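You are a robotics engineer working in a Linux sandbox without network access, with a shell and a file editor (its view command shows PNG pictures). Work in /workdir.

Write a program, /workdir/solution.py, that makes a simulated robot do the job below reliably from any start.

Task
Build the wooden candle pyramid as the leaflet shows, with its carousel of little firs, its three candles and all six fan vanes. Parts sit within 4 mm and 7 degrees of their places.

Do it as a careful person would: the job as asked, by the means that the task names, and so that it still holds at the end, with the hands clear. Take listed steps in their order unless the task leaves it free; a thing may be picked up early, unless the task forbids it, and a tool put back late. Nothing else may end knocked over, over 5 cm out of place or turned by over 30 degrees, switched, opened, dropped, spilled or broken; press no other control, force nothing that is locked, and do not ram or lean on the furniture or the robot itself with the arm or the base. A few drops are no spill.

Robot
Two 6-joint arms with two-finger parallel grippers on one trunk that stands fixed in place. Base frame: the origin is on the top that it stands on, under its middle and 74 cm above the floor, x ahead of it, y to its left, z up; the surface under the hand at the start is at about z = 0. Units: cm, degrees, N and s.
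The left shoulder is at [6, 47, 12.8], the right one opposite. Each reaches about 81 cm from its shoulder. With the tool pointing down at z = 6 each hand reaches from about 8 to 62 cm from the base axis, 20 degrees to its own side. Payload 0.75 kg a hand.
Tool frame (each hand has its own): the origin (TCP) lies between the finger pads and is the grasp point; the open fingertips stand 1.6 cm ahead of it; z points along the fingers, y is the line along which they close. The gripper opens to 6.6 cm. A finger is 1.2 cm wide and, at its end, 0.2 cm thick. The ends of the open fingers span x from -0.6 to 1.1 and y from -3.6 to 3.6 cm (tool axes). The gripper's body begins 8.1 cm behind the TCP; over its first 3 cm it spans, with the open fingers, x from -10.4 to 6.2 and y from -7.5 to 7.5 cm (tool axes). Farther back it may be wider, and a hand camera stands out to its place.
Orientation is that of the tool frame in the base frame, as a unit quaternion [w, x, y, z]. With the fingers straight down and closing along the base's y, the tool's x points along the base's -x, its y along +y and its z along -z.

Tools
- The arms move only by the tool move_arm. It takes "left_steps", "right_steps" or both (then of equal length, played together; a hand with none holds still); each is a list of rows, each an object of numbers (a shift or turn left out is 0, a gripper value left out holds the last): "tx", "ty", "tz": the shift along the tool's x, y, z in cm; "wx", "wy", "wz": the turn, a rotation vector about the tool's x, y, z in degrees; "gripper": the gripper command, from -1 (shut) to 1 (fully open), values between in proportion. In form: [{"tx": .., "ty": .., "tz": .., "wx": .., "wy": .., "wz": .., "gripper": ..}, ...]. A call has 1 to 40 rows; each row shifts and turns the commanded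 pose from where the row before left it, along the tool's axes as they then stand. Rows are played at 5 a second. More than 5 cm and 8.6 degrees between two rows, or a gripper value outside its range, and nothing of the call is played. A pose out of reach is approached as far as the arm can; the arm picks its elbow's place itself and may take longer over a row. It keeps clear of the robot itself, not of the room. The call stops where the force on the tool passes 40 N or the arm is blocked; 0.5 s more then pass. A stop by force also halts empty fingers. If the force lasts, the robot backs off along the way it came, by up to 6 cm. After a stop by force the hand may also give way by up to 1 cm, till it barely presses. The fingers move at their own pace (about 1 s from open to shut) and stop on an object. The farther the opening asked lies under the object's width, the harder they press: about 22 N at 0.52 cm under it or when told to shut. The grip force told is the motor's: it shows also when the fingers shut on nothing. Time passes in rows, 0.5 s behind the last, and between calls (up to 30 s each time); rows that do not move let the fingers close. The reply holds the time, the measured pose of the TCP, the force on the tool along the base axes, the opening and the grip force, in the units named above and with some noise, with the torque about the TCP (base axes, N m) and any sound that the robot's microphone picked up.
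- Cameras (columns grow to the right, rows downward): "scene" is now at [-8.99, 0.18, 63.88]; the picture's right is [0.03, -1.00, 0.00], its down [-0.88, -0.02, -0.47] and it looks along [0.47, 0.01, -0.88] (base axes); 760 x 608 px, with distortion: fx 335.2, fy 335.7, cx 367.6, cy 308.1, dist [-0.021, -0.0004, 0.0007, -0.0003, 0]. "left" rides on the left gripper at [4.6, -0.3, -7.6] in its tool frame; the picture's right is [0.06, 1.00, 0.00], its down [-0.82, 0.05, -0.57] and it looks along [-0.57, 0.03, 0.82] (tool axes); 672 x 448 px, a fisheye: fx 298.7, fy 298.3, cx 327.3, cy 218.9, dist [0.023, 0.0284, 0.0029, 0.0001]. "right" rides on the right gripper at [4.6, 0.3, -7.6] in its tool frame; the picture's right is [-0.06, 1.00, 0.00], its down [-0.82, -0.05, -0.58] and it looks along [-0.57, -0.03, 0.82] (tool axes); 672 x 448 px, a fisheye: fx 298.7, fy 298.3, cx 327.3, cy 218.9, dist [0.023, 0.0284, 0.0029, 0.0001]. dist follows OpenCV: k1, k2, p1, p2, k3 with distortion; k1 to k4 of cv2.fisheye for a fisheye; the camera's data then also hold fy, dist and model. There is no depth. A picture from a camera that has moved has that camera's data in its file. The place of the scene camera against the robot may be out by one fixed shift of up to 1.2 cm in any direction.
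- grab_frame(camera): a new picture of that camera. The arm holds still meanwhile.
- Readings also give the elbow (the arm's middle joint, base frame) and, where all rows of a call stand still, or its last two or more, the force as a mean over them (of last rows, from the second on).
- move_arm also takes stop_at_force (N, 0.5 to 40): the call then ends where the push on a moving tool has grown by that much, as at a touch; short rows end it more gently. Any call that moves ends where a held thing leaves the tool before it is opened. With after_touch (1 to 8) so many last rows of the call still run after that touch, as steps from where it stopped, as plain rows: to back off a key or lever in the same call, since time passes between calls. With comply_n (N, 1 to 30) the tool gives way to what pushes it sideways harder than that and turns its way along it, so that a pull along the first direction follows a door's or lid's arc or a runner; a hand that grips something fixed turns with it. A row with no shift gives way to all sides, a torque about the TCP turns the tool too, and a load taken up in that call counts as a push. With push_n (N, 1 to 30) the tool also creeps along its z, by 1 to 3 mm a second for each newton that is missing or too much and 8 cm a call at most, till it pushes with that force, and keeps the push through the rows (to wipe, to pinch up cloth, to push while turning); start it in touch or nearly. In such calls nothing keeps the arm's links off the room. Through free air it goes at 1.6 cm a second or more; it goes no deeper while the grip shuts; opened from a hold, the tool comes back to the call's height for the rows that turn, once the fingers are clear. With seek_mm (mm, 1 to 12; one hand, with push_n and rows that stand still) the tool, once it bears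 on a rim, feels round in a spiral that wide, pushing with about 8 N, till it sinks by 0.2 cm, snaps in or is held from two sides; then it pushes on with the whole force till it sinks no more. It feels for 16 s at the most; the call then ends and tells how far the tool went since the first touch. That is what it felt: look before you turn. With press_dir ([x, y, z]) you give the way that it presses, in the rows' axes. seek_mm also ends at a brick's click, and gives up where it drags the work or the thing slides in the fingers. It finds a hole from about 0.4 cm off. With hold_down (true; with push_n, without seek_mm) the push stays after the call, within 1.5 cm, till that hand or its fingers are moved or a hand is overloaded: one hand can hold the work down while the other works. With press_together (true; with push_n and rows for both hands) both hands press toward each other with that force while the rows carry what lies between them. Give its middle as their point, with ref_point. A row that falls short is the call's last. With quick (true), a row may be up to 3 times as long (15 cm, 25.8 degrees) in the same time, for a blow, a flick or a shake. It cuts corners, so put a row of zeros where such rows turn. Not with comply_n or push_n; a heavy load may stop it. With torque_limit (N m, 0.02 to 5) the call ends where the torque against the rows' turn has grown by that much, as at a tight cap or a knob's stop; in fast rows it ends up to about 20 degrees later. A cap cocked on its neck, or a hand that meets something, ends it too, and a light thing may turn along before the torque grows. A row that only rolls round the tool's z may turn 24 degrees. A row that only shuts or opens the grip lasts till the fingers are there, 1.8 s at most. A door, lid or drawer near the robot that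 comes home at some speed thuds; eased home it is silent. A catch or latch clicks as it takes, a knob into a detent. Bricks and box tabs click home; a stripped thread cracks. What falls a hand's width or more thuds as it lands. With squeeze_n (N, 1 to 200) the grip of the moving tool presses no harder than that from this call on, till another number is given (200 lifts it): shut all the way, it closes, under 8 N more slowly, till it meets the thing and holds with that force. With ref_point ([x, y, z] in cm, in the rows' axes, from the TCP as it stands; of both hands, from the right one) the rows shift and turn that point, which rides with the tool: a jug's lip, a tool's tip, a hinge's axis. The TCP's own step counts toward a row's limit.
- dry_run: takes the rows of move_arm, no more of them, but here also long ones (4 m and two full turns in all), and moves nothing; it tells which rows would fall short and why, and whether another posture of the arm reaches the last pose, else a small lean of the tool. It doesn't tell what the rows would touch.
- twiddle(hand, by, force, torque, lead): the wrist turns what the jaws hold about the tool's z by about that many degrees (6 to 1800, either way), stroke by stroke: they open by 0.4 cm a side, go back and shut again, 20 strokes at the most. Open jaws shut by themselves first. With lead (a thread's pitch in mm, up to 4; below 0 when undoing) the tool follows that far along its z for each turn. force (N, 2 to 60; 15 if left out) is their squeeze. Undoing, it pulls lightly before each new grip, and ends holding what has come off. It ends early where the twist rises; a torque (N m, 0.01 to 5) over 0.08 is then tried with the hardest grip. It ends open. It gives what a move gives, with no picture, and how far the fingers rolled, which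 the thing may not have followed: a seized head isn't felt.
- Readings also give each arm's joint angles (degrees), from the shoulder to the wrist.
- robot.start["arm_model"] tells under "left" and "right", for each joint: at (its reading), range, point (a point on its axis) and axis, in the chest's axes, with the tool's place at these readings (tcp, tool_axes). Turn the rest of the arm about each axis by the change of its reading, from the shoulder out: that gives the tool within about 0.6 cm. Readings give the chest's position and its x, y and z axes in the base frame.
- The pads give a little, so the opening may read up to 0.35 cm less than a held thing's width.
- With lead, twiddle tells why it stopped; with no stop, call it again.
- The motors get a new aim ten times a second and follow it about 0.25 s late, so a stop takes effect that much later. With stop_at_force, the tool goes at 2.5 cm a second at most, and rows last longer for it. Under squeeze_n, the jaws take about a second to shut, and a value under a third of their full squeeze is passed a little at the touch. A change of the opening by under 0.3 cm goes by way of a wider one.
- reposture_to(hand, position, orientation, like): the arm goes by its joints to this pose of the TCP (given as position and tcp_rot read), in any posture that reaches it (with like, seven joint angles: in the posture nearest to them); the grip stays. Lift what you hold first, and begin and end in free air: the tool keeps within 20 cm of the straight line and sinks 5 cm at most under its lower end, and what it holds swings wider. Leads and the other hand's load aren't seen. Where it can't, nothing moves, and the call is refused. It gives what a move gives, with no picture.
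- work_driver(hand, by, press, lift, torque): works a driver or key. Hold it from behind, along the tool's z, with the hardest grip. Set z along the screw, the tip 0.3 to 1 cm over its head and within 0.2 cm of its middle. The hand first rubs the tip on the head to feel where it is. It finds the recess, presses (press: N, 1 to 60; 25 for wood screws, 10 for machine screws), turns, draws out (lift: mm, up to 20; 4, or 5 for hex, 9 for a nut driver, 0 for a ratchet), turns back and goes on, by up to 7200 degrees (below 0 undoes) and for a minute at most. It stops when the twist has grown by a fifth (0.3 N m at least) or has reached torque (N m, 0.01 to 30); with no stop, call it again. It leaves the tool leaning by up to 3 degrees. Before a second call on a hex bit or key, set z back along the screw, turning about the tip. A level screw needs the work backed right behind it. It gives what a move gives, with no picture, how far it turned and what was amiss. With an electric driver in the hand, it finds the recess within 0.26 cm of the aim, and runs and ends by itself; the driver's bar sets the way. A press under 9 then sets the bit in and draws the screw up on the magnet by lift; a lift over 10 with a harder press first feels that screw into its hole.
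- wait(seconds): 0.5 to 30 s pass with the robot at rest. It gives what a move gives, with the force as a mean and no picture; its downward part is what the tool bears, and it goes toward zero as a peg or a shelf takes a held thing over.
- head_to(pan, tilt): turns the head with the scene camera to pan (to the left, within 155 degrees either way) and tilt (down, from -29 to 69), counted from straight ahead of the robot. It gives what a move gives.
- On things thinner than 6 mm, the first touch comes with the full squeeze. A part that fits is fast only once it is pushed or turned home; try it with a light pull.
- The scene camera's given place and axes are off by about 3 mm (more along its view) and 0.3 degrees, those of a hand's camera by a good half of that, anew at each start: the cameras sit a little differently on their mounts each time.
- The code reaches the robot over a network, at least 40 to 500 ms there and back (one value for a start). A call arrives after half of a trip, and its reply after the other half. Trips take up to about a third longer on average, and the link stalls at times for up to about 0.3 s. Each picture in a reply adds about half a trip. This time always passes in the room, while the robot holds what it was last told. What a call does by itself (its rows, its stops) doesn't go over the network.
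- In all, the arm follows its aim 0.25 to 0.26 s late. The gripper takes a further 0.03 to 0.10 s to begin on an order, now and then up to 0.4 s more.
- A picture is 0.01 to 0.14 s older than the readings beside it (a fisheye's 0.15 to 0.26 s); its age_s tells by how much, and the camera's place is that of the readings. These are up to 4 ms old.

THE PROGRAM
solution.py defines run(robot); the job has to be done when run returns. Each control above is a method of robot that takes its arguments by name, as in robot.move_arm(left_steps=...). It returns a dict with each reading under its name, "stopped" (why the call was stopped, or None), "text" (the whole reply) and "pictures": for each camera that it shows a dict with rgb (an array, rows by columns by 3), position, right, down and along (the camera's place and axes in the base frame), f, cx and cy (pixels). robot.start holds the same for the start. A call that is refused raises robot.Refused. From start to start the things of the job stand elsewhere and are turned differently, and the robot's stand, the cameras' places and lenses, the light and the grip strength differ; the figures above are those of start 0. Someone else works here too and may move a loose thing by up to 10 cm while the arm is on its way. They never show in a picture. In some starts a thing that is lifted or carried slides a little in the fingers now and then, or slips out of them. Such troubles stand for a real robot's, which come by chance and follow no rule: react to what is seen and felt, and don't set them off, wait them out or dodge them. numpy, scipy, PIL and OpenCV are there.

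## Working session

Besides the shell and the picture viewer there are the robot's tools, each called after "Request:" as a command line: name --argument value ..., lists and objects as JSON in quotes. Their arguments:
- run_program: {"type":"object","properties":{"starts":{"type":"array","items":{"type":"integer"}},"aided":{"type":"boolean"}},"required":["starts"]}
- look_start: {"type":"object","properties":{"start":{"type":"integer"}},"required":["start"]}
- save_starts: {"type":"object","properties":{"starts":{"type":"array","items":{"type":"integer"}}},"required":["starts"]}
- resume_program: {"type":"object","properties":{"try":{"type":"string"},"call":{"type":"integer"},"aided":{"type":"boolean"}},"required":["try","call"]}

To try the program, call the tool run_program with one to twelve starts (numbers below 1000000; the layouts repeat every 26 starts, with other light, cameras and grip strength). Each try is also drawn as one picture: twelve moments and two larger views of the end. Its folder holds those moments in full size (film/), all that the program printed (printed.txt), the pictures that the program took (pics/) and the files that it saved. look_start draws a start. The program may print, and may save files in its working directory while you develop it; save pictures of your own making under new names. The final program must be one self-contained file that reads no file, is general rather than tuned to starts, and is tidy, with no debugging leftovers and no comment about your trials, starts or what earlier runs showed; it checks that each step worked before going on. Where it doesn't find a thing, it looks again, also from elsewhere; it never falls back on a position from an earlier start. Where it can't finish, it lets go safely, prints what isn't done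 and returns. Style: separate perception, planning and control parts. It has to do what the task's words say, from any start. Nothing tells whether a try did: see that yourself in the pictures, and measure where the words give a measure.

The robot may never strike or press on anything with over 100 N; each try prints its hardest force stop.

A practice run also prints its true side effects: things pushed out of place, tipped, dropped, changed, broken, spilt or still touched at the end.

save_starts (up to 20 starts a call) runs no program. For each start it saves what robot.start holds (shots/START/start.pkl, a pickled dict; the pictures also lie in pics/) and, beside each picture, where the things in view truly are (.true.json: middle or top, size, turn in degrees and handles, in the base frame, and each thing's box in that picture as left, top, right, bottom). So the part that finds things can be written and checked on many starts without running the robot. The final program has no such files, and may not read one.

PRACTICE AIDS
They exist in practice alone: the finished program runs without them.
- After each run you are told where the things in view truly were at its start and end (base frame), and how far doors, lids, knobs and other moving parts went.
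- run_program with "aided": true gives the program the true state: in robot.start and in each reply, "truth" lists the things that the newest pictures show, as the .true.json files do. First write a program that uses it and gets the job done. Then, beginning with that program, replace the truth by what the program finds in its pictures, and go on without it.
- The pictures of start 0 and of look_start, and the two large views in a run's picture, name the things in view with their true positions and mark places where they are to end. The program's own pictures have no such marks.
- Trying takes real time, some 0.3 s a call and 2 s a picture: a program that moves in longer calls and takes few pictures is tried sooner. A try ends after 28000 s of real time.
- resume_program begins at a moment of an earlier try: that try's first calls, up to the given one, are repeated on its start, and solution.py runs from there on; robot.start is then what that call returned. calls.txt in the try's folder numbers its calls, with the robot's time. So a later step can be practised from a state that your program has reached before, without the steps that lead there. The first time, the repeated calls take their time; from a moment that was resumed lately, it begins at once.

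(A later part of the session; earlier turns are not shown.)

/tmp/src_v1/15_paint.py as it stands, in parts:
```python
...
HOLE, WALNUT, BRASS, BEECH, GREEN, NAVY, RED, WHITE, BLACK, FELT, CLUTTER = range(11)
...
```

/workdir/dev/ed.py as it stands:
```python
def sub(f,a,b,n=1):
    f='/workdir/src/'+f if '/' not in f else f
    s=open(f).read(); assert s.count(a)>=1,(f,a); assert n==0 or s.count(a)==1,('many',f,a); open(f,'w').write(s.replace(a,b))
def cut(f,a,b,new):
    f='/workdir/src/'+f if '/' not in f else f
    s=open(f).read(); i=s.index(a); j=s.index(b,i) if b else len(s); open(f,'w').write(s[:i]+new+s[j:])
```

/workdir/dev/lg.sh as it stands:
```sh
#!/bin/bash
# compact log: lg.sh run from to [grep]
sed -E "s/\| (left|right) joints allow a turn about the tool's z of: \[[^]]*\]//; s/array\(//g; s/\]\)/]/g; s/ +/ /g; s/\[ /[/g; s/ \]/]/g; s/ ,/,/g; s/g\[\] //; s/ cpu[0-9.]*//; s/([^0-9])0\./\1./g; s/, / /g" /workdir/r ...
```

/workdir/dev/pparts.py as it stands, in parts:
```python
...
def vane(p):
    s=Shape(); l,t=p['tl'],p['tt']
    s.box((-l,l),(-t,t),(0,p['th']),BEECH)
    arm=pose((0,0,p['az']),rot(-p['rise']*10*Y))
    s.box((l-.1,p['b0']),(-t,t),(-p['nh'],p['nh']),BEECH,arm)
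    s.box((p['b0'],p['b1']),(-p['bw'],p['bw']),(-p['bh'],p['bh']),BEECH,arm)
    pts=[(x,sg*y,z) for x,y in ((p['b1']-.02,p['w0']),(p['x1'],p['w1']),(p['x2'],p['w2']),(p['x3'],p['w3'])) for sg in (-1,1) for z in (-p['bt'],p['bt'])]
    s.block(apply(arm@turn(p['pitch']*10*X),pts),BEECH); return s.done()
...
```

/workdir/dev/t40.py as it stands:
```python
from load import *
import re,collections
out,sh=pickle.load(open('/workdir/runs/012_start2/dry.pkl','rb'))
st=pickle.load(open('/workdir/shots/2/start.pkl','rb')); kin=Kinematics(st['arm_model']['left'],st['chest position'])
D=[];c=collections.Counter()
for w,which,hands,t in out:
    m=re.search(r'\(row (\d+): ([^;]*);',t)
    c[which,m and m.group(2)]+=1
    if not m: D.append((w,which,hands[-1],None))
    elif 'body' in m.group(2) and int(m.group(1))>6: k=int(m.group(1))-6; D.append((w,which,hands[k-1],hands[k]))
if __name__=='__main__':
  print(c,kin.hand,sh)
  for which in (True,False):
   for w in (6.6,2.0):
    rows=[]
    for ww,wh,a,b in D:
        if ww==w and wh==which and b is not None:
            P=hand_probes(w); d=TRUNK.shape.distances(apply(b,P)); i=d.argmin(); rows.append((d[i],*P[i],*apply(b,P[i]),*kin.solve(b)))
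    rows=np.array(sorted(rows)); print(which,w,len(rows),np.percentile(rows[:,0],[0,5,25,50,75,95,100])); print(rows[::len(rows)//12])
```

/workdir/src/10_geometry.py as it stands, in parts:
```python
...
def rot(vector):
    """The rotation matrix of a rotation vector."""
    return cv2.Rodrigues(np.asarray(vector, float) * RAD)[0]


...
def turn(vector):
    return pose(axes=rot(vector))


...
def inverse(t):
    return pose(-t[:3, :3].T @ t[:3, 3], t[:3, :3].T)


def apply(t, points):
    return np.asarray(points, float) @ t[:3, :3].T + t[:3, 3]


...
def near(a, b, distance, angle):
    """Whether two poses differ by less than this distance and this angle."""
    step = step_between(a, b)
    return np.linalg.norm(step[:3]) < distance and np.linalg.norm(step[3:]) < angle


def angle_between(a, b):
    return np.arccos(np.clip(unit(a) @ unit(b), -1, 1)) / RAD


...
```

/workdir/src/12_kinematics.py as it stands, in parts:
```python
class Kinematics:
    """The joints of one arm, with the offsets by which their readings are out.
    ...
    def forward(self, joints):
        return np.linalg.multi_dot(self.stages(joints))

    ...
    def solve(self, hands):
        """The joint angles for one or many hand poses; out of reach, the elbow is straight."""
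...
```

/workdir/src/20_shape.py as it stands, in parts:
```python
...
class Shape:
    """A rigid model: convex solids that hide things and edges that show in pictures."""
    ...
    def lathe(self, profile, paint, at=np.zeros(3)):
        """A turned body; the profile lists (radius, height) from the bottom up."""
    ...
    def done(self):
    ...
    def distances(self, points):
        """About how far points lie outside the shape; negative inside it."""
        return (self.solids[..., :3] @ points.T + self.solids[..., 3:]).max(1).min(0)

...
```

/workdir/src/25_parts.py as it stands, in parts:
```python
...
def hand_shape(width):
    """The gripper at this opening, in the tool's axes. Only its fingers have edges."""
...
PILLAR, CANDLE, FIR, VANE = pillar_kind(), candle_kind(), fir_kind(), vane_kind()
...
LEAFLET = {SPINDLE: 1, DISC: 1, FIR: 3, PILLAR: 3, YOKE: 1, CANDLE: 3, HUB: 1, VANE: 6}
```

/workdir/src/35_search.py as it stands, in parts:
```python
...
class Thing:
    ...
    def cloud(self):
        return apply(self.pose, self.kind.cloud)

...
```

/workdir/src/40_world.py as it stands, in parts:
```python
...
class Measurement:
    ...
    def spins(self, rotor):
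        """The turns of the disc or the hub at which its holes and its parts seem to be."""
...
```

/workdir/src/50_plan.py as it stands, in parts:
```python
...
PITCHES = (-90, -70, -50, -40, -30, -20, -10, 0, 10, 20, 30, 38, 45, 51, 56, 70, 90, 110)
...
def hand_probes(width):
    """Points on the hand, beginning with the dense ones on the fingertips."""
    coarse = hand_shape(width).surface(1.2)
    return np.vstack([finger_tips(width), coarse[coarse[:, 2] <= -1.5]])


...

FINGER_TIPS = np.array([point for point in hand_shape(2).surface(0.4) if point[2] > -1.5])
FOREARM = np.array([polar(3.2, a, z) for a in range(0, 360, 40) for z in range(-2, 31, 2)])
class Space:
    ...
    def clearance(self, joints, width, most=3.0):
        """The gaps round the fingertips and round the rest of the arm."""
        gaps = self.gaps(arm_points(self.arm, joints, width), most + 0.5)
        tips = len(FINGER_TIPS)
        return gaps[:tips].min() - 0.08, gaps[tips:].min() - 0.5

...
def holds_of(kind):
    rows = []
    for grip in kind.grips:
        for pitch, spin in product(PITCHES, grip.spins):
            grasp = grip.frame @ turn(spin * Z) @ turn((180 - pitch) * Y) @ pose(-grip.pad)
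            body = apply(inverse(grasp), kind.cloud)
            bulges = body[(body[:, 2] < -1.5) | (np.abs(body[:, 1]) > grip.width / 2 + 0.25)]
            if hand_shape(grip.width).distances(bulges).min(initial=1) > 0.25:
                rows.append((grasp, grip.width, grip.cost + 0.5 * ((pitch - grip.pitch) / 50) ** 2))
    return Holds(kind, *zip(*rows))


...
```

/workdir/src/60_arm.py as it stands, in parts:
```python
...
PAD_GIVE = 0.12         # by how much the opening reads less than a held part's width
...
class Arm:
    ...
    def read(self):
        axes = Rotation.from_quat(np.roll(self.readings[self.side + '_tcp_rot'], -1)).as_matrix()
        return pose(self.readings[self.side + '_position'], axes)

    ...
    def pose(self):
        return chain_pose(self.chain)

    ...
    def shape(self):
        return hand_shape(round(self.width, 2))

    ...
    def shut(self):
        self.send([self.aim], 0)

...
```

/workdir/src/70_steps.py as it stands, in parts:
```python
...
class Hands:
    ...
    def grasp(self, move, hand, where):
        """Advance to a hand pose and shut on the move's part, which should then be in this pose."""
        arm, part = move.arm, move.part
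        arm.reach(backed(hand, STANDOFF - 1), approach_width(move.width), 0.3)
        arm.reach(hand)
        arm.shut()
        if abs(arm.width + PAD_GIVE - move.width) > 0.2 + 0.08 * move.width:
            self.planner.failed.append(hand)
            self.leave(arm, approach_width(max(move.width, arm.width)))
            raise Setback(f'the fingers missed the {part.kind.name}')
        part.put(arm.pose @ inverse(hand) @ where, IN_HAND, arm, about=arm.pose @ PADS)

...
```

View /tmp/a.png

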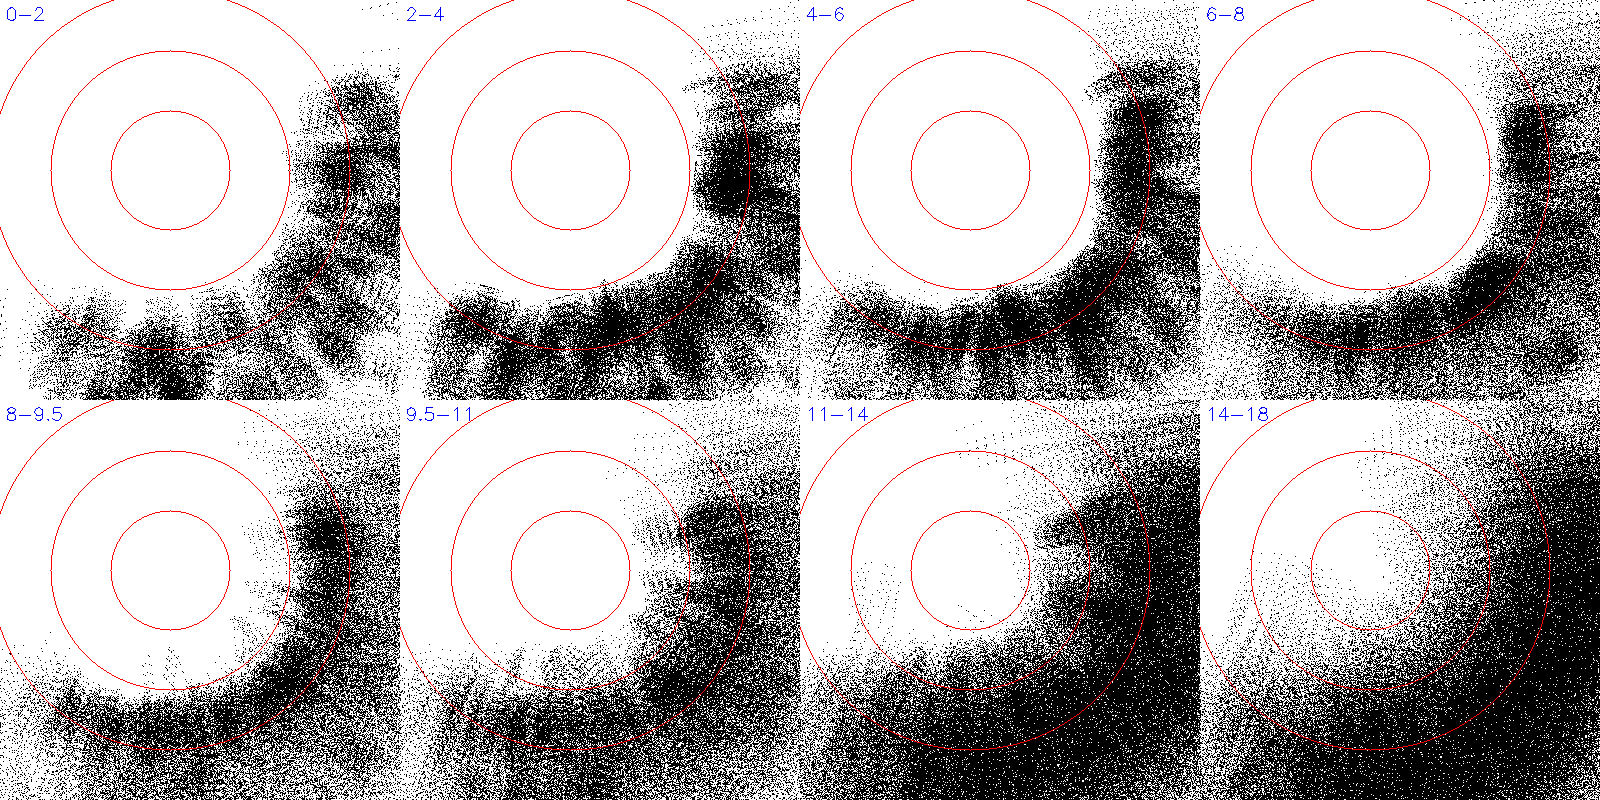

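```bash
cd /workdir/dev; cat > t42.py <<'P'
from t40 import *
for R,H in ((10.3,7.5),(10.3,8),(10.3,8.5)):
  s=Shape(); s.lathe([(R,0),(R,H)],BLACK,np.array([6,47,0])); s.done()
  def dist(p):
    a=np.hypot(p[:,0]-6,p[:,1]-47)-R; b=p[:,2]-H; return np.where((a>0)&(b>0),np.hypot(a,b),np.maximum(a,b))
  for w in (6.6,2.0):
   for wm in {w,6.6}:
    rows=[]
    for ww,wh,a,b in D:
        if ww==w and wh and b is not None:
            P=hand_probes(wm); d=dist(apply(b,P)); i=d.argmin(); rows.append((d[i],dist(apply(a,P)).min(),*P[i],*apply(b,P[i]),*kin.solve(b)))
    rows=np.array(sorted(rows)); print(R,H,w,wm,len(rows),np.percentile(rows[:,0],[0,5,25,50,75,95,100]),np.percentile(rows[:,1],[0,5,25,50,75,95,100]))
    if H==8 and wm==w: print(rows[-7:])
P
python3 t42.py
```

```text
10.3 7.5 6.6 6.6 306 [-1.48 -0.71 -0.07  0.37  0.78  1.4   3.64] [-0.86 -0.07  0.59  0.93  1.29  1.85  4.21]
10.3 7.5 2.0 2.0 100 [-1.54 -0.75  0.03  0.45  0.79  1.55  2.89] [-0.79 -0.03  0.65  1.06  1.3   2.04  3.37]
10.3 7.5 2.0 6.6 100 [-2.78 -2.35 -1.06 -0.07  0.71  1.69  2.81] [-2.03 -1.76 -0.51  0.27  1.06  2.08  3.37]
10.3 8 6.6 6.6 306 [-1.53 -0.79 -0.14  0.2   0.56  1.12  3.35] [-0.86 -0.16  0.44  0.79  1.17  1.64  3.94]
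[[   1.51    2.26    0.87   -3.47    1.62    0.22   36.7     4.27 -151.73   20.46  126.41   26.19   88.11  -14.74]
 [   1.65    2.02   -9.21    2.7    -9.82   -3.06   39.66    8.93 -123.11   14.33  136.12   26.8    71.52  121.17]
 [   1.76    2.48    1.4    -3.58   -1.12    4.3    35.06    8.02 -145.57  -14.19  143.73   31.24   89.12  -95.98]
 [   2.03    2.59   -2.52   -3.96   -5.     15.23   54.39    9.33   38.89  -28.34  147.68  -20.34   57.42 -150.23]
 [   2.23    2.23   -8.5     2.7    -9.6    12.3    42.61   10.23  -20.38  -13.09  147.21   21.95   46.71  148.76]
 [   2.33    2.84   -1.11   -4.53   -1.12   17.17   43.28    9.8   -54.2   -53.78  150.41   15.78   57.99  129.45]
 [   3.35    3.94   -1.8     4.31   -3.02   -0.71   35.85    9.97 -147.82  -31.03  145.57   34.62   75.47  120.41]]
10.3 8 2.0 2.0 100 [-1.54 -0.77 -0.1   0.29  0.51  1.21  2.53] [-0.79 -0.13  0.39  0.85  1.1   1.58  3.06]
[[   1.14    1.38  -10.4     2.7   -10.2     6.8    35.72    8.52  -65.22   -1.56  142.16   32.72   53.97  114.99]
 [   1.2     1.87    0.87    1.17    1.62    1.06   36.85    8.69 -101.75  -16.13  132.6    -9.79   80.77  -15.61]
 [   1.46    1.87    1.15    1.81    0.2    13.06   38.4     9.2  -121.88  -15.51  146.39   37.22   87.21 -135.52]
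 [   1.54    1.54   -2.6     7.5    -8.1     5.91   37.62    9.54  -85.56   -7.77  143.42   -1.02   42.44 -113.21]
 [   1.58    1.58   -8.5     2.7    -9.6     9.46   40.97    9.58  -70.23    4.13  144.59   40.13   61.16  136.47]
 [   1.95    1.95  -10.4     0.67  -10.2     2.33   37.97    9.95 -109.24  -34.44  151.84   44.71   78.1    65.05]
 [   2.53    3.06    6.2    -1.8    -8.1    -3.52   39.46    9.73 -152.91   16.4   133.75   30.99   71.28  -32.19]]
10.3 8 2.0 6.6 100 [-2.78 -2.36 -1.2  -0.31  0.35  1.35  2.53] [-2.03 -1.81 -0.7   0.1   0.88  1.76  3.06]
10.3 8.5 6.6 6.6 306 [-1.53 -0.83 -0.25  0.07  0.44  0.86  3.09] [-0.86 -0.17  0.3   0.67  1.03  1.54  3.71]
10.3 8.5 2.0 2.0 100 [-1.54 -0.77 -0.24  0.09  0.39  1.01  2.22] [-0.79 -0.19  0.22  0.6   0.93  1.41  2.81]
10.3 8.5 2.0 6.6 100 [-2.78 -2.56 -1.38 -0.53  0.19  1.09  2.22] [-2.24 -1.81 -0.91 -0.15  0.7   1.46  2.81]
```

```bash
cd /workdir/dev; cat > t43.py <<'P'
from load import *
import re
for n in range(26):
    L=[]
    for nm,p,h,k in pickle.load(open(f'/workdir/dev/layouts/layout{n}.pkl','rb')):
        if nm in('fir','vane','hub','disc','yoke'):
            r=np.hypot(p[0,3]-6,abs(p[1,3])-47)
            if r<19: L.append('%s %.1f'%(nm,r))
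    print(n,L,end='; ')
print()
st=pickle.load(open('/workdir/shots/2/start.pkl','rb')); kin=Kinematics(st['arm_model']['left'],st['chest position'])
for f in sorted(glob.glob('/workdir/runs/011_*/log.txt')):
    l=[x for x in open(f) if 'calibrate' in x][-1]; b=[np.array(eval(x)) for x in re.findall(r'array\((\[[^]]*\])',l)]
    q=np.array([-20,10,130,0,75,0.]); print(b,[kin.forward(q)[:3,3]-kin.forward(q-x)[:3,3] for x in b])
P
python3 t43.py | sed 's/array//g; s/  */ /g'
```

```text
0 ['vane 12.6']; 1 ['fir 15.4', 'vane 18.4']; 2 ['fir 18.1', 'fir 14.0']; 3 []; 4 ['vane 14.4']; 5 []; 6 ['fir 14.9', 'vane 18.1']; 7 ['vane 18.1', 'fir 19.0']; 8 []; 9 ['vane 16.3']; 10 ['vane 12.6']; 11 ['vane 18.9']; 12 ['vane 18.8']; 13 []; 14 []; 15 ['fir 18.4']; 16 []; 17 ['vane 16.3']; 18 ['vane 15.3']; 19 ['fir 13.5', 'fir 17.7']; 20 ['fir 13.5']; 21 ['vane 13.8']; 22 []; 23 ['fir 16.3']; 24 []; 25 []; 
[([-0.42, -0.03, -0.13, 1.63, 1.3 , -0.92]), ([ 1.16, 0.67, -0.01, -3.08, 0.15, 0.76])] [([-0.12, 0.52, 0.28]), ([-0.43, -0.66, -0.14])]
[([ 0.16, 0.03, -0.05, -0.03, -0.22, -1.77]), ([-0.25, 0.11, -0.04, 0.94, -0.94, -1.67])] [([ 0.1 , -0.01, -0.04]), ([ 0.35, 0.15, -0.21])]
[([-0.95, 0.27, 0.12, 2.18, -0.65, 0.99]), ([ 0.02, -0.26, 0.69, -1.74, 2.49, -0.82])] [([ 0.21, 0.47, -0.22]), ([-1.29, -0.14, 0.44])]
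[([ 0.47, 0.04, 0.09, -0.75, 0.25, 0.01]), ([ 0.8 , 0.24, 0.1 , -2.26, -0.99, -1.15])] [([-0.18, -0.09, 0.03]), ([-0.05, -0.6 , -0.28])]
[([-0.84, 0.19, -0.19, 2.11, 1.32, -0.54]), ([-0.21, 0.02, -0.15, -0.17, 2.12, 0.51])] [([-0.11, 0.58, 0.23]), ([-0.52, 0.07, 0.43])]
[([-0.76, 0.1 , 0.03, 2.49, -2.85, 0.09]), ([-0.41, 0.06, -0.13, 0.76, -1.81, 2.19])] [([ 0.93, 0.39, -0.63]), ([ 0.61, -0.04, -0.37])]
[([-1.08, 0.14, -0.07, 3.8 , -0.99, 2.2 ]), ([ 0.81, 0.28, -0.15, -3.01, -0.65, -0.38])] [([ 0.59, 0.89, -0.25]), ([-0.09, -0.85, -0.19])]
[([-0.84, 0.36, 0.23, 2.47, 0.02, 1.45]), ([ 1.97, 0.41, 0.06, -7.1 , 2.23, 0.22])] [([-0.01, 0.68, -0.12]), ([-1.52, -1.44, 0.23])]
```

```bash
cd /workdir/dev; ./lg.sh 011_start5 425 512 'plan|deliv|confirm|SETB|measure|g\[-1|hold|rel ' | sed -E 's/trims \[\[.*\]\] //; s/ z\[[^]]*\]//' | cut -c1-200
```

```text
[426 766s] measure ['vane@[25.48 40.44 .2] tilt31.9 yaw149 .61'] TRUE [20.4 42.4 .7] tilt32 yaw149.0 est[20.73 42.36 .72]
[426 766s] measure ['vane@[25.46 40.49 .19] tilt31.9 yaw149 .60'] TRUE [20.4 42.4 .7] tilt32 yaw149.0 est[20.71 42.41 .71]
[426 766s] confirm True vane@[25.46 40.49 .19] tilt31.9 yaw149 moved .03
[426 766s] plan vane@[25.46 40.49 .19] tilt31.9 yaw149 left w.45 cost 1.49 to [42.69 5.39 17.18] q [[-51. 4. 137. 33. 58. 132.] [-50. 45. 34. 5. 88. -22.]]
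[430 773s] mv l n1 g[-1.0] F[-3.3 1.6 -.1] w.36 gf32.3 at [24.04 39.41 2.98]
[432 774s] measure ['vane@[25.4 40.52 1.59] tilt32.0 yaw148 .79'] TRUE [20.4 42.4 2.2] tilt32 yaw149.0 est[20.68 42.5 2.11]
[432 774s] hold w.36 moved in hand [.05 . .08 .03 .72 -.44]
[432 774s] delivery vane@[25.4 40.52 1.59] tilt32.0 yaw148 left w.48 cost 1.75 to [42.69 5.39 17.18] q [[-50. 44. 35. 5. 87. -22.]]
[437 789s] measure ['vane@[42.19 5.65 19.56] tilt22.4 yaw-27 .72' 'hub@[41.14 6.16 15.98] tilt3.5 yaw-28 .77'] TRUE [46.2 3.1 19.1] tilt22 yaw-27.0 est[46.77 3.34 19.16]
[437 789s] hold w.36 moved in hand [-.78 -.03 .28 -1.2 24.69 1.3]
[437 789s] rel 2 [-.37 .01 1.08 -.74 25.81 1.24]
[437 789s] SETBACK the vane is far from where it was meant to be | r n17 g[1.0] F[-6.5 -3.8 -4.1] w6.60 gf.1 
[438 793s] mv l n1 g[-1.0] F[-4.2 5.2 -3.2] w.36 gf32.5 at [42.99 5.28 22.58]
[443 802s] delivery vane@[23.17 43.44 25.1] tilt35.1 yaw-12 left w.48 cost 4.91 to [42.63 5.38 17.15] q [[-55. 27. 71. 22. 49. -36.]]
[447 809s] measure ['vane@[43.07 5.54 19.87] tilt3.5 yaw-28 .74' 'hub@[41.11 6.1 16.02] tilt3.5 yaw-28 .77'] TRUE [46.8 3.1 21.6] tilt4 yaw-28.0 est[47.3 3.27 21.73]
[447 809s] hold w.36 moved in hand [. .01 -.02 .52 -.11 .04]
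[447 809s] rel 2 [.46 .38 1.31 1.88 .1 .33]
[451 813s] measure ['vane@[42.64 5.45 18.95] tilt3.7 yaw-28 .74' 'hub@[41.1 6.17 15.99] tilt3.2 yaw-29 .75'] TRUE [46.4 3.1 20.7] tilt3 yaw-28.0 est[46.89 3.23 20.82]
[451 813s] hold w.36 moved in hand [.07 -.01 -. -.69 .12 .02]
[451 813s] rel 2 [.11 .08 .45 -.89 -.26 .39]
[453 817s] rel 2 [-. -.02 .45 .13 .07 .01]
[454 819s] rel 1 [-.03 . .56 .05 -.14 -.18]
[458 823s] measure ['vane@[42.56 5.26 17.66] tilt4.6 yaw-29 .70' 'hub@[41.13 6.13 15.97] tilt3.9 yaw-29 .75'] TRUE [46.3 2.9 19.5] tilt4 yaw-29.0 est[46.77 3.01 19.59]
[458 823s] hold w.36 moved in hand [-.08 -.05 .01 -.83 .24 -.07]
[458 823s] rel 1 [.04 -.06 .5 -1.6 -.31 .55]
[458 823s] rel 1 [.04 -.06 .5 -1.6 -.31 .55]
[462 829s] measure ['vane@[42.58 5.2 17.7] tilt4.4 yaw-29 .69' 'hub@[41.14 6.08 15.98] tilt4.0 yaw-30 .75'] TRUE [46.2 2.7 19.6] tilt4 yaw-30.0 est[46.74 2.88 19.63]
[462 829s] hold w.36 moved in hand [-.01 -. .01 -.13 .67 -.2]
[462 829s] rel 1 [.05 -.04 .53 -1.27 -.27 .32]
[466 832s] measure ['vane@[42.59 5.19 17.1] tilt2.4 yaw-30 .72'] TRUE [46.4 2.6 18.5] tilt2 yaw-30.0 est[46.91 2.8 18.52]
[466 832s] plan vane@[26.23 11.08 .2] tilt32.1 yaw-170 right w.45 cost 2.37 to [39.58 5.22 17.06] q [[81. 51. 68. -50. 42. -73.] [63. 49. 33. -17. 73. -146.]]
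[469 843s] measure ['vane@[26.23 11.25 .2] tilt32.3 yaw-170 .75'] TRUE [40.6 12.6 18.3] tilt3 yaw90.0 est[21.4 9.55 .75]
[469 843s] measure ['vane@[26.21 11.28 .2] tilt32.3 yaw-170 .75'] TRUE [40.6 12.6 18.3] tilt3 yaw90.0 est[21.38 9.58 .76]
[469 843s] confirm True vane@[26.21 11.28 .2] tilt32.3 yaw-170 moved .17
[469 843s] plan vane@[26.21 11.28 .2] tilt32.3 yaw-170 right w.45 cost 1.91 to [39.58 5.22 17.06] q [[81. 51. 68. -50. 42. -73.] [63. 49. 33. -17. 73. -146.]]
[472 848s] mv r n1 g[-1.0] F[.2 -3.8 .6] w.48 gf32.9 at [25.18 9.85 2.87]
[474 849s] measure ['vane@[26.28 11. 1.63] tilt23.6 yaw-168 .63'] TRUE [40.6 12.6 18.3] tilt3 yaw90.0 est[21.45 9.36 2.23]
[474 849s] hold w.48 moved in hand [.16 -.2 .01 -5.43 -.06 1.8]
[474 849s] delivery vane@[26.28 11. 1.63] tilt23.6 yaw-168 right w.60 cost 7.99 to [17.19 -32.11 .2] RELAY q [[65. 20. 118. -10. 77. -11.]]
[476 856s] measure ['vane@[17.37 -31.73 1.78] tilt7.5 yaw84 .75'] TRUE [46.4 2.6 18.5] tilt2 yaw-30.0 est[17.77 -26.7 2.82]
[476 856s] hold w.44 moved in hand [. .04 .08 .62 1.03 .97]
[480 861s] measure ['vane@[18.18 -31.64 .07] tilt31.8 yaw86 .73'] TRUE [46.4 2.6 18.5] tilt2 yaw-30.0 est[17.74 -26.54 .63]
[480 861s] measure ['vane@[18.25 -31.64 .1] tilt32.0 yaw86 .73'] TRUE [46.4 2.6 18.5] tilt2 yaw-30.0 est[17.81 -26.55 .64]
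[480 861s] confirm True vane@[18.25 -31.64 .1] tilt32.0 yaw86 moved .62
[480 861s] plan vane@[18.25 -31.64 .1] tilt32.0 yaw86 right w.45 cost 2.06 to [39.58 5.22 17.06] q [[77. 23. 119. -21. 77. 6.] [63. 49. 33. -17. 73. -146.]]
[482 864s] measure ['vane@[18.3 -31.68 .06] tilt31.6 yaw86 .68'] TRUE [46.4 2.6 18.5] tilt2 yaw-30.0 est[17.87 -26.59 .66]
[482 864s] measure ['vane@[18.31 -31.68 .07] tilt31.6 yaw86 .68'] TRUE [46.4 2.6 18.5] tilt2 yaw-30.0 est[17.87 -26.59 .66]
[482 864s] confirm True vane@[18.31 -31.68 .07] tilt31.6 yaw86 moved .08
[482 864s] plan vane@[18.31 -31.68 .07] tilt31.6 yaw86 right w.45 cost 1.74 to [39.58 5.22 17.06] q [[76. 23. 119. -21. 77. 6.] [63. 49. 33. -17. 73. -146.]]
[486 869s] mv r n1 g[-1.0] F[-1.1 -2.8 1.4] w.76 gf32.9 at [17.16 -30.21 2.62]
[488 872s] SETBACK the fingers missed the vane | r n5 F[.5 -1.6 -3.5] w1.84 gf.2 
[492 878s] plan vane@[18.31 -31.68 .07] tilt31.6 yaw86 right w.45 cost 3.21 to [39.58 5.22 17.06] q [[84. 25. 121. -28. 78. 21.] [63. 49. 33. -17. 73. -146.]]
[494 882s] measure ['vane@[18.26 -31.57 .24] tilt33.2 yaw84 .67'] TRUE [46.4 2.6 18.5] tilt2 yaw-30.0 est[17.93 -26.46 .73]
[494 882s] measure ['vane@[18.26 -31.56 .21] tilt33.2 yaw84 .67'] TRUE [46.4 2.6 18.5] tilt2 yaw-30.0 est[17.93 -26.45 .7]
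[494 882s] confirm True vane@[18.26 -31.56 .21] tilt33.2 yaw84 moved .15
[494 882s] plan vane@[18.26 -31.56 .21] tilt33.2 yaw84 right w.45 cost 2.83 to [39.58 5.22 17.06] q [[84. 26. 120. -28. 79. 23.] [63. 49. 33. -17. 73. -146.]]
[497 888s] mv r n1 g[-1.0] F[-1.1 2.9 4.6] w.84 gf33.1 at [16.89 -29.98 2.5]
[499 891s] SETBACK the fingers missed the vane | r n5 F[.3 -1.1 -4.5] w1.92 gf.0 
[503 897s] plan vane@[45.97 30.51 1.28] tilt3.0 yaw88 left w1.17 cost 3.82 to [42.62 6.97 17.06] q [[-30. 40. 78. 24. 77. -128.] [-56. 50. 31. 30. 96. -82.]]
[505 902s] measure ['vane@[46.01 30.48 1.28] tilt5.0 yaw90 .74'] TRUE [40.6 12.6 18.3] tilt3 yaw90.0 est[45.97 35.49 2.44]
[505 902s] measure ['vane@[46.01 30.48 1.28] tilt4.9 yaw90 .74'] TRUE [40.6 12.6 18.3] tilt3 yaw90.0 est[45.97 35.49 2.44]
[505 902s] confirm True vane@[46.01 30.48 1.28] tilt4.9 yaw90 moved .20
[505 902s] plan vane@[46.01 30.48 1.28] tilt4.9 yaw90 left w1.17 cost 3.30 to [42.62 6.97 17.06] q [[-30. 39. 79. 23. 75. -129.] [-56. 50. 31. 30. 96. -82.]]
[510 908s] mv l n1 g[-1.0] F[-1.9 .8 1.8] w1.08 gf32.8 at [45.85 32.77 4.21]
[512 910s] measure ['vane@[45.93 30.72 3.97] tilt2.7 yaw91 .67'] TRUE [40.6 12.6 18.3] tilt3 yaw90.0 est[45.83 35.67 5.34]
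[512 910s] hold w1.08 moved in hand [.19 -.01 .02 -.43 -1.14 .1]
[512 910s] delivery vane@[45.93 30.72 3.97] tilt2.7 yaw91 left w1.20 cost 1.16 to [42.62 6.97 17.06] q [[-56. 50. 29. 29. 97. -81.]]
```

```bash
cd /workdir/dev; ./lg.sh 011_start5 470 473 'mv|miss' | cut -c1-150; ./lg.sh 011_start5 483 487 'mv|miss' | cut -c1-150;  ./lg.sh 011_start5 495 498 'mv|miss' | cut -c1-150; ./lg.sh 011_start5 524 545 'plan|g\[-1|hold|confirm' | cut -c1-200; python3 dbg.py 011_start5 469 474 482 494 size=500 cols=4
```

```text
[470 845s] mv r n2 g[-.53] F[-1.6 -6.6 1.2] w1.60 gf.1 at [23.28 8.65 4.71]
[470 845s] miss [.08 -. .17] dq [-.16 -.27 .11 .25 -.25 -.29]
[471 847s] mv r n4 F[-1.5 -5.8 1.5] w1.60 gf.1 at [25.07 9.7 2.69]
[471 847s] miss [-. .03 -.02] dq [.08 .16 -.21 -.14 .27 .37]
[472 848s] mv r n1 g[-1.0] F[.2 -3.8 .6] w.48 gf32.9 at [25.18 9.85 2.87]
[473 849s] mv r n3 F[.6 3.0 -3.4] w.48 gf33.1 at [25.22 9.75 4.23]
[473 849s] miss [-.05 .09 .14] dq [-. -.28 .41 -.46 -.73 .63]
[483 866s] mv r n3 g[-.53] F[-2.0 .3 1.9] w1.52 gf.1 at [16.52 -28.1 4.82]
[483 866s] miss [-.01 -.19 -.03] dq [-.1 -.15 .37 -. -.11 .2]
[484 867s] mv r n5 F[-.7 1.3 2.1] w1.52 gf.2 at [16.96 -30.31 2.44]
[484 867s] miss [.16 .1 .12] dq [-.38 .2 -.55 .03 .55 -.15]
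[485 868s] mv r n2 F[-1.7 -4.0 -.2] w1.52 gf.2 at [17.1 -30.33 2.55]
[485 868s] miss [.01 .12 .01] dq [.05 .09 -.22 . .06 -.05]
[486 869s] mv r n1 g[-1.0] F[-1.1 -2.8 1.4] w.76 gf32.9 at [17.16 -30.21 2.62]
[487 871s] mv r n3 g[-.44] F[-.5 -2.3 .8] w1.84 gf.1 at [17.17 -30.19 2.62]
[495 885s] mv r n2 g[-.53] F[1.5 -.2 2.5] w1.56 gf.1 at [15.69 -28.12 4.44]
[495 885s] miss [-.05 .09 .02] dq [.11 -.06 -.09 .05 -.03 .08]
[496 886s] mv r n4 F[-.9 1.2 1.8] w1.56 gf.1 at [16.86 -29.92 2.58]
[496 886s] miss [-.03 -.09 -.04] dq [-.14 -.15 .19 .2 -.21 -.09]
[497 888s] mv r n1 g[-1.0] F[-1.1 2.9 4.6] w.84 gf33.1 at [16.89 -29.98 2.5]
[498 889s] mv r n3 g[-.41] F[-.3 -1.0 .6] w1.92 gf.1 at [16.9 -29.98 2.51]
[526 931s] plan vane@[18.26 -31.56 .21] tilt33.2 yaw84 right w1.17 cost 6.13 to [39.74 5.33 17.19] q [[70. 27. 111. -13. 80. -7.] [64. 47. 35. -16. 76. -146.]]
[529 941s] confirm True vane@[18.28 -31.65 .2] tilt32.4 yaw85 moved .11
[529 941s] plan vane@[18.28 -31.65 .2] tilt32.4 yaw85 right w1.17 cost 5.45 to [39.74 5.33 17.19] q [[70. 27. 111. -12. 80. -8.] [64. 47. 35. -16. 76. -146.]]
[533 946s] mv r n1 g[-1.0] F[-1.0 -3.6 3.9] w1.08 gf33.3 at [17.53 -28.04 2.18]
[535 948s] hold w1.08 moved in hand [.05 -.08 .16 -2.56 -2.72 -.24]
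[539 958s] hold w1.08 moved in hand [.03 -.01 .04 .11 .37 .18]
[545 967s] hold w1.08 moved in hand [. -.05 .13 -.93 1.02 .21]
469 True
474 [0.63]
482 True
494 True
```

View /tmp/a.png

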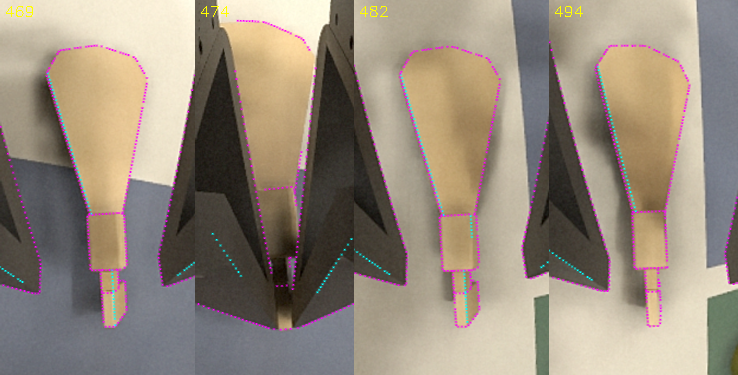

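```bash
cd /workdir/dev; cat > t44.py <<'P'
from load import *
import re
st=pickle.load(open('/workdir/shots/2/start.pkl','rb')); K={s:Kinematics(st['arm_model'][s],st['chest position']) for s in('left','right')}
rows=[]
for f in sorted(sum((glob.glob(f'/workdir/runs/{r}_*/log.txt') for r in sys.argv[1:]),[])):
    L=open(f).read().split('\n'); plan=None
    for i,l in enumerate(L):
        m=re.search(r'plan vane@.*tilt([\d.]+) yaw(-?\d+) (\w+) w([\d.]+).* q \[array\((\[[^]]*\])',l)
        if ' plan ' in l: plan=m
        if 'g[-1.0]' in l and plan:
            t,y,s,w,q=plan.groups(); plan=None
            if not 25<float(t)<40: continue
            h=K[s].forward(np.array(eval(q))); R=rot(float(y)*Z)@VANE.rests[0][:3,:3]; a=angle_between(R[:,1],h[:3,1]); a=min(a,180-a)
            holds=[re.search(r'hold w([\d.]+)',x).group(1) for x in L[i:i+30] if ' hold w' in x][:2]
            rows.append((float(w),round(a),float(re.search(r' w([\d.]+) gf',l).group(1)),re.search(r'gf([\d.]+)',l).group(1),holds,f.split('/')[-2][2:],round(abs(h[2,1]),2)))
for w in sorted({r[0] for r in rows}):
  for lo,hi in((0,7),(7,21),(21,40),(40,100)):
    R=[r for r in rows if r[0]==w and lo<=r[1]<hi]
    if R: print(w,lo,len(R),[(r[2],*r[4],r[5]) if abs(r[2]+.1-w)>.05 else r[2] for r in R])
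P
python3 t44.py 008 009 010 011
```

```text
0.45 0 52 [(0.9, '9_start1'), 0.36, 0.36, 0.36, 0.36, 0.37, 0.37, 0.37, (0.93, '0.37', '9_start10'), 0.37, 0.37, 0.37, 0.36, 0.38, 0.36, 0.36, 0.36, 0.36, 0.36, 0.34, 0.34, 0.34, 0.34, 0.34, 0.34, 0.37, 0.37, 0.34, 0.34, 0.35, 0.35, 0.35, 0.34, 0.34, 0.35, 0.35, 0.36, 0.37, 0.33, 0.34, 0.34, 0.34, 0.36, 0.36, 0.36, 0.32, 0.36, 0.36, (0.84, '1_start5'), 0.34, 0.31, 0.34]
0.45 7 25 [0.36, 0.36, 0.36, 0.37, 0.36, 0.36, 0.36, 0.36, 0.36, 0.36, 0.36, 0.34, 0.36, 0.37, 0.37, 0.32, 0.36, 0.36, 0.37, (0.49, '0.49', '0.30', '1_start13'), 0.34, 0.36, (0.48, '0.48', '0.44', '1_start5'), (0.76, '1_start5'), 0.34]
0.45 21 4 [0.37, 0.35, 0.34, (0.42, '0.34', '0.34', '1_start13')]
1.17 21 1 [1.08]
```

```bash
cd /workdir/dev; cat >> t44.py <<'P'
print()
g=VANE.grips
for grip in g[:2]:
  for pitch in PITCHES:
    grasp = grip.frame @ turn(grip.spins[0] * Z) @ turn((180 - pitch) * Y) @ pose(-grip.pad)
    body = apply(inverse(grasp), VANE.cloud); bulges = body[(body[:, 2] < -1.5) | (np.abs(body[:, 1]) > grip.width / 2 + 0.25)]
    print((grip.spins[0],pitch,round(hand_shape(grip.width).distances(bulges).min(initial=1),2)),end=' ')
print()
import collections; c=collections.defaultdict(list)
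for r in rows:
    if r[0]<1: c[r[-1]].append(r[2])
for k in sorted(c): print(k,len(c[k]),[x for x in c[k] if x>.4])
P
sed -i 's/round(abs(h\[2,1\]),2)))/(bool((R.T@h[:3,0])[0]>0),5*round(np.degrees(np.arctan2(*(R.T@h[:3,2]*(1,1,-1))[[0,2]]))\/5))))/' t44.py; python3 t44.py 008 009 010 011 | tail -n +6 | sed 's/np.float64//g'
```

```text
(0, -90, (-1.12)) (0, -70, (-0.61)) (0, -50, (-0.12)) (0, -40, (0.21)) (0, -30, (0.47)) (0, -20, (0.7)) (0, -10, (0.89)) (0, 0, (1.0)) (0, 10, (1.0)) (0, 20, (1.0)) (0, 30, (1.0)) (0, 38, (1.0)) (0, 45, (0.98)) (0, 51, (0.89)) (0, 56, (0.9)) (0, 70, (1.0)) (0, 90, (1.0)) (0, 110, (1.0)) (180, -90, (1.0)) (180, -70, (1.0)) (180, -50, (0.79)) (180, -40, (0.89)) (180, -30, (1.0)) (180, -20, (1.0)) (180, -10, (1.0)) (180, 0, (1.0)) (180, 10, (0.98)) (180, 20, (0.84)) (180, 30, (0.64)) (180, 38, (0.46)) (180, 45, (0.29)) (180, 51, (0.12)) (180, 56, (-0.07)) (180, 70, (-0.52)) (180, 90, (-1.12)) (180, 110, (-0.68)) 
(False, -30) 4 [0.49, 0.48, 0.76, 0.84]
(False, -25) 1 []
(False, -10) 11 [0.42]
(False, 0) 39 [0.9, 0.93]
(False, 10) 16 []
(True, -20) 5 []
(True, -15) 1 []
(True, -10) 1 []
(True, 0) 3 []
```

```bash
cd /workdir/dev; cat > /tmp/t.py <<'P'
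from load import *
for grip in VANE.grips[:2]:
  for pitch in (-30,-20,-10,0,10,20,30):
    grasp = grip.frame @ turn(grip.spins[0] * Z) @ turn((180 - pitch) * Y) @ pose(-grip.pad)
    c=apply(inverse(grasp),np.array([[1.46,.585,2.53]]))
    body = apply(inverse(grasp), VANE.cloud); m=(body[:, 2] < -1.5) | (np.abs(body[:, 1]) > grip.width / 2 + 0.25); d=hand_shape(grip.width).distances(body[m])
    print(grip.spins,pitch,c,hand_shape(.45).distances(c),d.min().round(2),VANE.cloud[m][d.argmin()], grasp[0,0]>0, grasp[:3,2])
P
PYTHONPATH=. python3 /tmp/t.py; sed -n '/def surface/,/^$/p' ../src/20_shape.py
```

```text
    def surface(self, pitch):
        """Points all over the shape's solids, about this far apart."""
        points = [np.vstack(self.corners)]
        for corners in self.corners:
            for a, b, c in corners[ConvexHull(corners).simplices]:
                count = int(1.5 * np.linalg.norm([b - a, c - a, c - b], axis=1).max() / pitch) + 1
                i, j = np.triu_indices(count + 1)
                points.append(a + (np.outer(i, b - a) + np.outer(j - i, c - a)) / count)
        points = np.vstack(points)
        return points[np.unique(np.round(points / pitch) + 0.0, axis=0, return_index=True)[1]]Traceback (most recent call last):
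  File "/tmp/t.py", line 1, in <module>
    from load import *
  File "/workdir/dev/load.py", line 4, in <module>
    exec(compile(open(_f).read(),_f,'exec'),globals())
    ~~~~^^^^^^^^^^^^^^^^^^^^^^^^^^^^^^^^^^^^^^^^^^^^^^
  File "/workdir/src/00_head.py", line 6, in <module>
    import cv2
ModuleNotFoundError: No module named 'cv2'
```

```bash
cd /workdir/dev; cp /tmp/t.py t45.py; python3 t45.py; sed -n '/def distances/,/^$/p' ../src/20_shape.py
```

```text
[0] -30 [[-0.64  0.58  0.16]] [-0.01] 0.47 [1.91 0.58 2.28] False [-0.5   0.   -0.87]
[0] -20 [[-0.79  0.58  0.34]] [0.2] 0.7 [1.91 0.58 2.28] False [-0.34  0.   -0.94]
[0] -10 [[-0.9   0.58  0.55]] [0.37] 0.89 [1.91 0.58 2.28] False [-0.17  0.   -0.98]
[0] 0 [[-0.98  0.58  0.77]] [0.52] 1.03 [1.91 0.58 2.28] False [ 0.  0. -1.]
[0] 10 [[-1.02  0.58  1.  ]] [0.64] 1.12 [1.91 0.58 2.28] False [ 0.17  0.   -0.98]
[0] 20 [[-1.01  0.58  1.24]] [0.71] 1.16 [1.91 0.58 2.16] False [ 0.34  0.   -0.94]
[0] 30 [[-0.97  0.58  1.47]] [0.75] 1.13 [1.91 0.58 2.16] False [ 0.5   0.   -0.87]
[180] -30 [[ 1.63 -0.59  1.47]] [0.71] 1.02 [1.91 0.58 2.16] True [ 0.5  -0.   -0.87]
[180] -20 [[ 1.67 -0.59  1.24]] [0.71] 1.1 [1.91 0.58 2.16] True [ 0.34 -0.   -0.94]
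[180] -10 [[ 1.68 -0.59  1.  ]] [0.67] 1.13 [1.91 0.58 2.28] True [ 0.17 -0.   -0.98]
[180] 0 [[ 1.64 -0.59  0.77]] [0.59] 1.08 [1.91 0.58 2.28] True [-0.  0. -1.]
[180] 10 [[ 1.56 -0.59  0.55]] [0.47] 0.98 [1.91 0.58 2.28] True [-0.17  0.   -0.98]
[180] 20 [[ 1.45 -0.59  0.34]] [0.32] 0.84 [1.91 0.58 2.28] True [-0.34  0.   -0.94]
[180] 30 [[ 1.3  -0.59  0.16]] [0.14] 0.64 [1.91 0.58 2.28] True [-0.5   0.   -0.87]
    def distances(self, points):
        """About how far points lie outside the shape; negative inside it."""
        return (self.solids[..., :3] @ points.T + self.solids[..., 3:]).max(1).min(0)
```

```bash
cd /workdir/dev; cat > t46.py <<'P'
from load import *
print({k.name:len(holds_of(k).widths) for k in LEAFLET})
P
python3 t46.py; cat > e.py <<'P'
from ed import *
sub('50_plan.py',"""            body = apply(inverse(grasp), kind.cloud)
            bulges = body[(body[:, 2] < -1.5) | (np.abs(body[:, 1]) > grip.width / 2 + 0.25)]
            if hand_shape(grip.width).distances(bulges).min(initial=1) > 0.25:
                rows.append((grasp, grip.width, grip.cost + 0.5 * ((pitch - grip.pitch) / 50) ** 2))
""","""            body = apply(inverse(grasp), np.vstack([kind.cloud, *kind.shape.corners]))
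            gaps = hand_shape(grip.width).distances(body)
            to_bulges = gaps[np.abs(body[:, 1]) > grip.width / 2 + 0.25].min(initial=0.5)
            if to_bulges > 0.18 and gaps[body[:, 2] < -1.5].min(initial=1) > 0.25:
                rows.append((grasp, grip.width, grip.cost + 0.5 * ((pitch - grip.pitch) / 50) ** 2
                             + 12 * (0.5 - to_bulges) ** 2))
""")
sub('50_plan.py',"""FINGER_TIPS = np""",'''def guard_gap(kin, joints, width):
    """How far the hand, as the robot reads it, is from being stopped short of its arm's foot."""
    points = apply(kin.forward(joints - kin.bias), hand_probes(round(width, 1)))
    beside = np.linalg.norm((points - kin.shoulder)[:, :2], axis=1) - 11.1
    return np.maximum(beside, points[:, 2] - 9.3).min()


FINGER_TIPS = np''')
sub('50_plan.py',"return gaps[:tips].min() - 0.08, gaps[tips:].min() - 0.5","return gaps[:tips].min() - 0.08, min(gaps[tips:].min() - 0.5, guard_gap(self.arm.kin, joints, width))")
sub('70_steps.py',"""        arm.shut()
        if abs(arm.width + PAD_GIVE - move.width)""","""        if near(hand, arm.pose, 0.7, 6):
            arm.shut()
        if abs(arm.width + PAD_GIVE - move.width)""")
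P
python3 e.py; python3 t46.py;  ./lg.sh 011_start13 254 268 'plan|deliv|confirm|SETB|measure|g\[-1|hold|rel |disc' | sed -E 's/trims \[\[.*\]\] //; s/ z\[[^]]*\]//' | cut -c1-200;  ./lg.sh 011_start13 407 428 'deliv|SETB|g\[-1|hold|rel ' | cut -c1-200; ./lg.sh 011_start13 510 545 ' plan|deliv|SETB|g\[-1|hold|rel ' | cut -c1-200
```

```text
{'spindle': 48, 'disc': 180, 'fir': 36, 'pillar': 36, 'yoke': 183, 'candle': 36, 'hub': 108, 'vane': 147}
{'spindle': 48, 'disc': 180, 'fir': 36, 'pillar': 36, 'yoke': 183, 'candle': 36, 'hub': 108, 'vane': 137}
[255 486s] measure ['pillar@[38.82 3.34 .7] tilt.2 yaw170 .56'] TRUE [39.0 3.5 6.8] tilt0 yaw-15.0 est[38.81 3.32 6.75]
[255 486s] plan yoke@[40.41 -25.77 .05] tilt.3 yaw88 right w2.80 cost 1.20 to [32.23 3.42 11.47] q [[11. 29. 110. 63. 50. -123.] [77. 47. 53. -46. 75. 88.]]
[257 492s] measure ['yoke@[39.28 -24.78 .06] tilt1.1 yaw92 .05'] TRUE [31.7 -25.9 1.4] tilt0 yaw-7.0 est[39.24 -23.13 1.48]
[257 492s] measure ['yoke@[38.74 -24.25 .08] tilt1.2 yaw92 .05'] TRUE [31.7 -25.9 1.4] tilt0 yaw-7.0 est[38.7 -22.6 1.49]
[257 492s] confirm False yoke@[40.41 -25.77 .05] tilt.3 yaw88 moved .00
[257 492s] SETBACK the yoke is not where it was | r n14 g[.76] F[4.7 1.7 -1.9] w5.78 gf.0 
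[261 503s] discover ['yoke@[31.18 -27.82 -.] tilt.1 yaw83']
[261 503s] plan yoke@[31.18 -27.82 -.] tilt.1 yaw83 right w2.80 cost 1.28 to [32.23 3.42 11.47] q [[67. 33. 111. -52. 75. 146.] [80. 54. 45. -56. 85. 98.]]
[263 509s] measure ['yoke@[31.13 -27.64 -.01] tilt.4 yaw83 .81'] TRUE [31.7 -25.9 1.4] tilt0 yaw-7.0 est[31.35 -25.99 1.4]
[263 509s] measure ['yoke@[31.13 -27.63 -.01] tilt.5 yaw83 .81'] TRUE [31.7 -25.9 1.4] tilt0 yaw-7.0 est[31.34 -25.98 1.39]
[263 509s] confirm True yoke@[31.13 -27.63 -.01] tilt.5 yaw83 moved .20
[263 509s] plan yoke@[31.13 -27.63 -.01] tilt.5 yaw83 right w2.80 cost .72 to [32.23 3.42 11.47] q [[67. 34. 110. -51. 76. 146.] [80. 54. 45. -56. 85. 98.]]
[266 514s] mv r n1 g[-1.0] F[-.6 .2 3.5] w2.66 gf32.8 at [30.7 -27.18 2.9]
[268 515s] measure ['yoke@[31.06 -27.67 1.31] tilt.4 yaw83 .62'] TRUE [31.7 -26.0 2.8] tilt0 yaw-7.0 est[31.27 -26.02 2.71]
[268 515s] hold w2.66 moved in hand [-.02 -.01 .06 -.1 -.29 .26]
[268 515s] delivery yoke@[31.06 -27.67 1.31] tilt.4 yaw83 right w2.78 cost .36 to [32.23 3.42 11.47] q [[80. 55. 45. -56. 86. 98.]]
[409 754s] mv l n1 g[-1.0] F[-.1 3.8 3.6] w.49 gf33.1 at [9.62 8.03 2.81]
[411 756s] hold w.49 moved in hand [.97 .11 .32 .59 -17.35 .78]
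[411 756s] delivery vane@[10.5 7.92 1.68] tilt16.6 yaw119 left w.61 cost 1.82 to [32.29 5.15 17.12] q [[-46. 17. 88. -41. 47. -115.]]
[416 775s] hold w.30 moved in hand [-1.25 -.25 .3 -3.01 19.81 .64]
[416 775s] rel 2 [-.9 -.26 1.27 -2.18 21.12 .99]
[416 775s] SETBACK the vane is far from where it was meant to be | r n27 g[1.0] F[.4 2.8 2.2] w6.61 gf.0 
[417 781s] mv l n1 g[-1.0] F[-1.5 1.9 -1.5] w.30 gf33.2 at [32.55 5.74 22.09]
[422 791s] delivery vane@[25.11 42.83 24.72] tilt27.8 yaw-10 left w.42 cost 2.44 to [32.43 4.93 17.16] q [[-51. 25. 68. -18. 71. -137.]]
[426 800s] hold w.30 moved in hand [.4 .12 -.19 .91 1.56 -1.07]
[426 800s] rel 2 [.33 .02 1.27 .68 .07 -1.01]
[511 934s] hold w.34 moved in hand [.03 -.03 -.02 .11 .11 -.05]
[511 934s] rel 2 [-.24 . .14 1.51 -4.32 -.02]
[514 939s] hold w.34 moved in hand [-.01 .02 .02 .65 -.18 .39]
[514 939s] rel 2 [-.15 -.01 .65 2.24 -.56 .87]
[516 943s] rel 2 [.02 .06 .49 .08 .02 -.12]
[517 945s] rel 1 [-.03 -.01 .4 .07 .05 -.15]
[520 946s] hold w.34 moved in hand [.05 -.02 -.05 -.89 -.19 .11]
[520 946s] rel 1 [.07 -.05 .04 -.94 -2.23 -.08]
[524 950s] plan vane@[32.78 34.26 .2] tilt32.2 yaw159 left w.45 cost 3.49 to [33.57 4.35 17.14] q [[-32. 3. 133. 15. 26. 156.] [-54. 44. 36. -6. 100. -91.]]
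[526 955s] plan vane@[32.67 34.14 .18] tilt31.7 yaw158 left w.45 cost 3.17 to [33.57 4.35 17.14] q [[-32. 2. 134. 13. 26. 159.] [-54. 44. 36. -6. 100. -91.]]
[529 960s] mv l n1 g[-1.0] F[-.3 1.2 8.6] w.42 gf32.5 at [31.29 33.82 2.89]
[531 961s] hold w.34 moved in hand [.4 -.08 .27 -2.42 -.19 .45]
[531 961s] delivery vane@[32.05 33.46 1.37] tilt10.1 yaw160 left w.46 cost 6.80 to [45.16 40.65 .2] RELAY q [[-10. 40. 78. 3. 79. 17.]]
[533 970s] hold w.34 moved in hand [-.39 .06 .03 1.57 -1.32 -.5]
[537 975s] plan vane@[44.48 39.66 .11] tilt31.6 yaw-27 left w.45 cost 1.48 to [33.57 4.35 17.14] q [[1. 44. 76. -22. 84. 33.] [-58. 44. 35. 4. 101. -93.]]
[539 979s] plan vane@[44.42 39.58 .09] tilt32.4 yaw-27 left w.45 cost 1.18 to [33.57 4.35 17.14] q [[2. 44. 76. -23. 84. 33.] [-58. 44. 35. 4. 101. -93.]]
[543 984s] mv l n1 g[-1.0] F[.7 1.0 2.4] w.34 gf32.9 at [46.07 40.6 2.73]
[545 986s] hold w.34 moved in hand [-.05 -.03 .11 -.64 .04 -.05]
[545 986s] delivery vane@[44.33 39.56 1.27] tilt33.2 yaw-27 left w.46 cost 1.42 to [33.57 4.35 17.14] q [[-58. 45. 34. 4. 102. -93.]]
```

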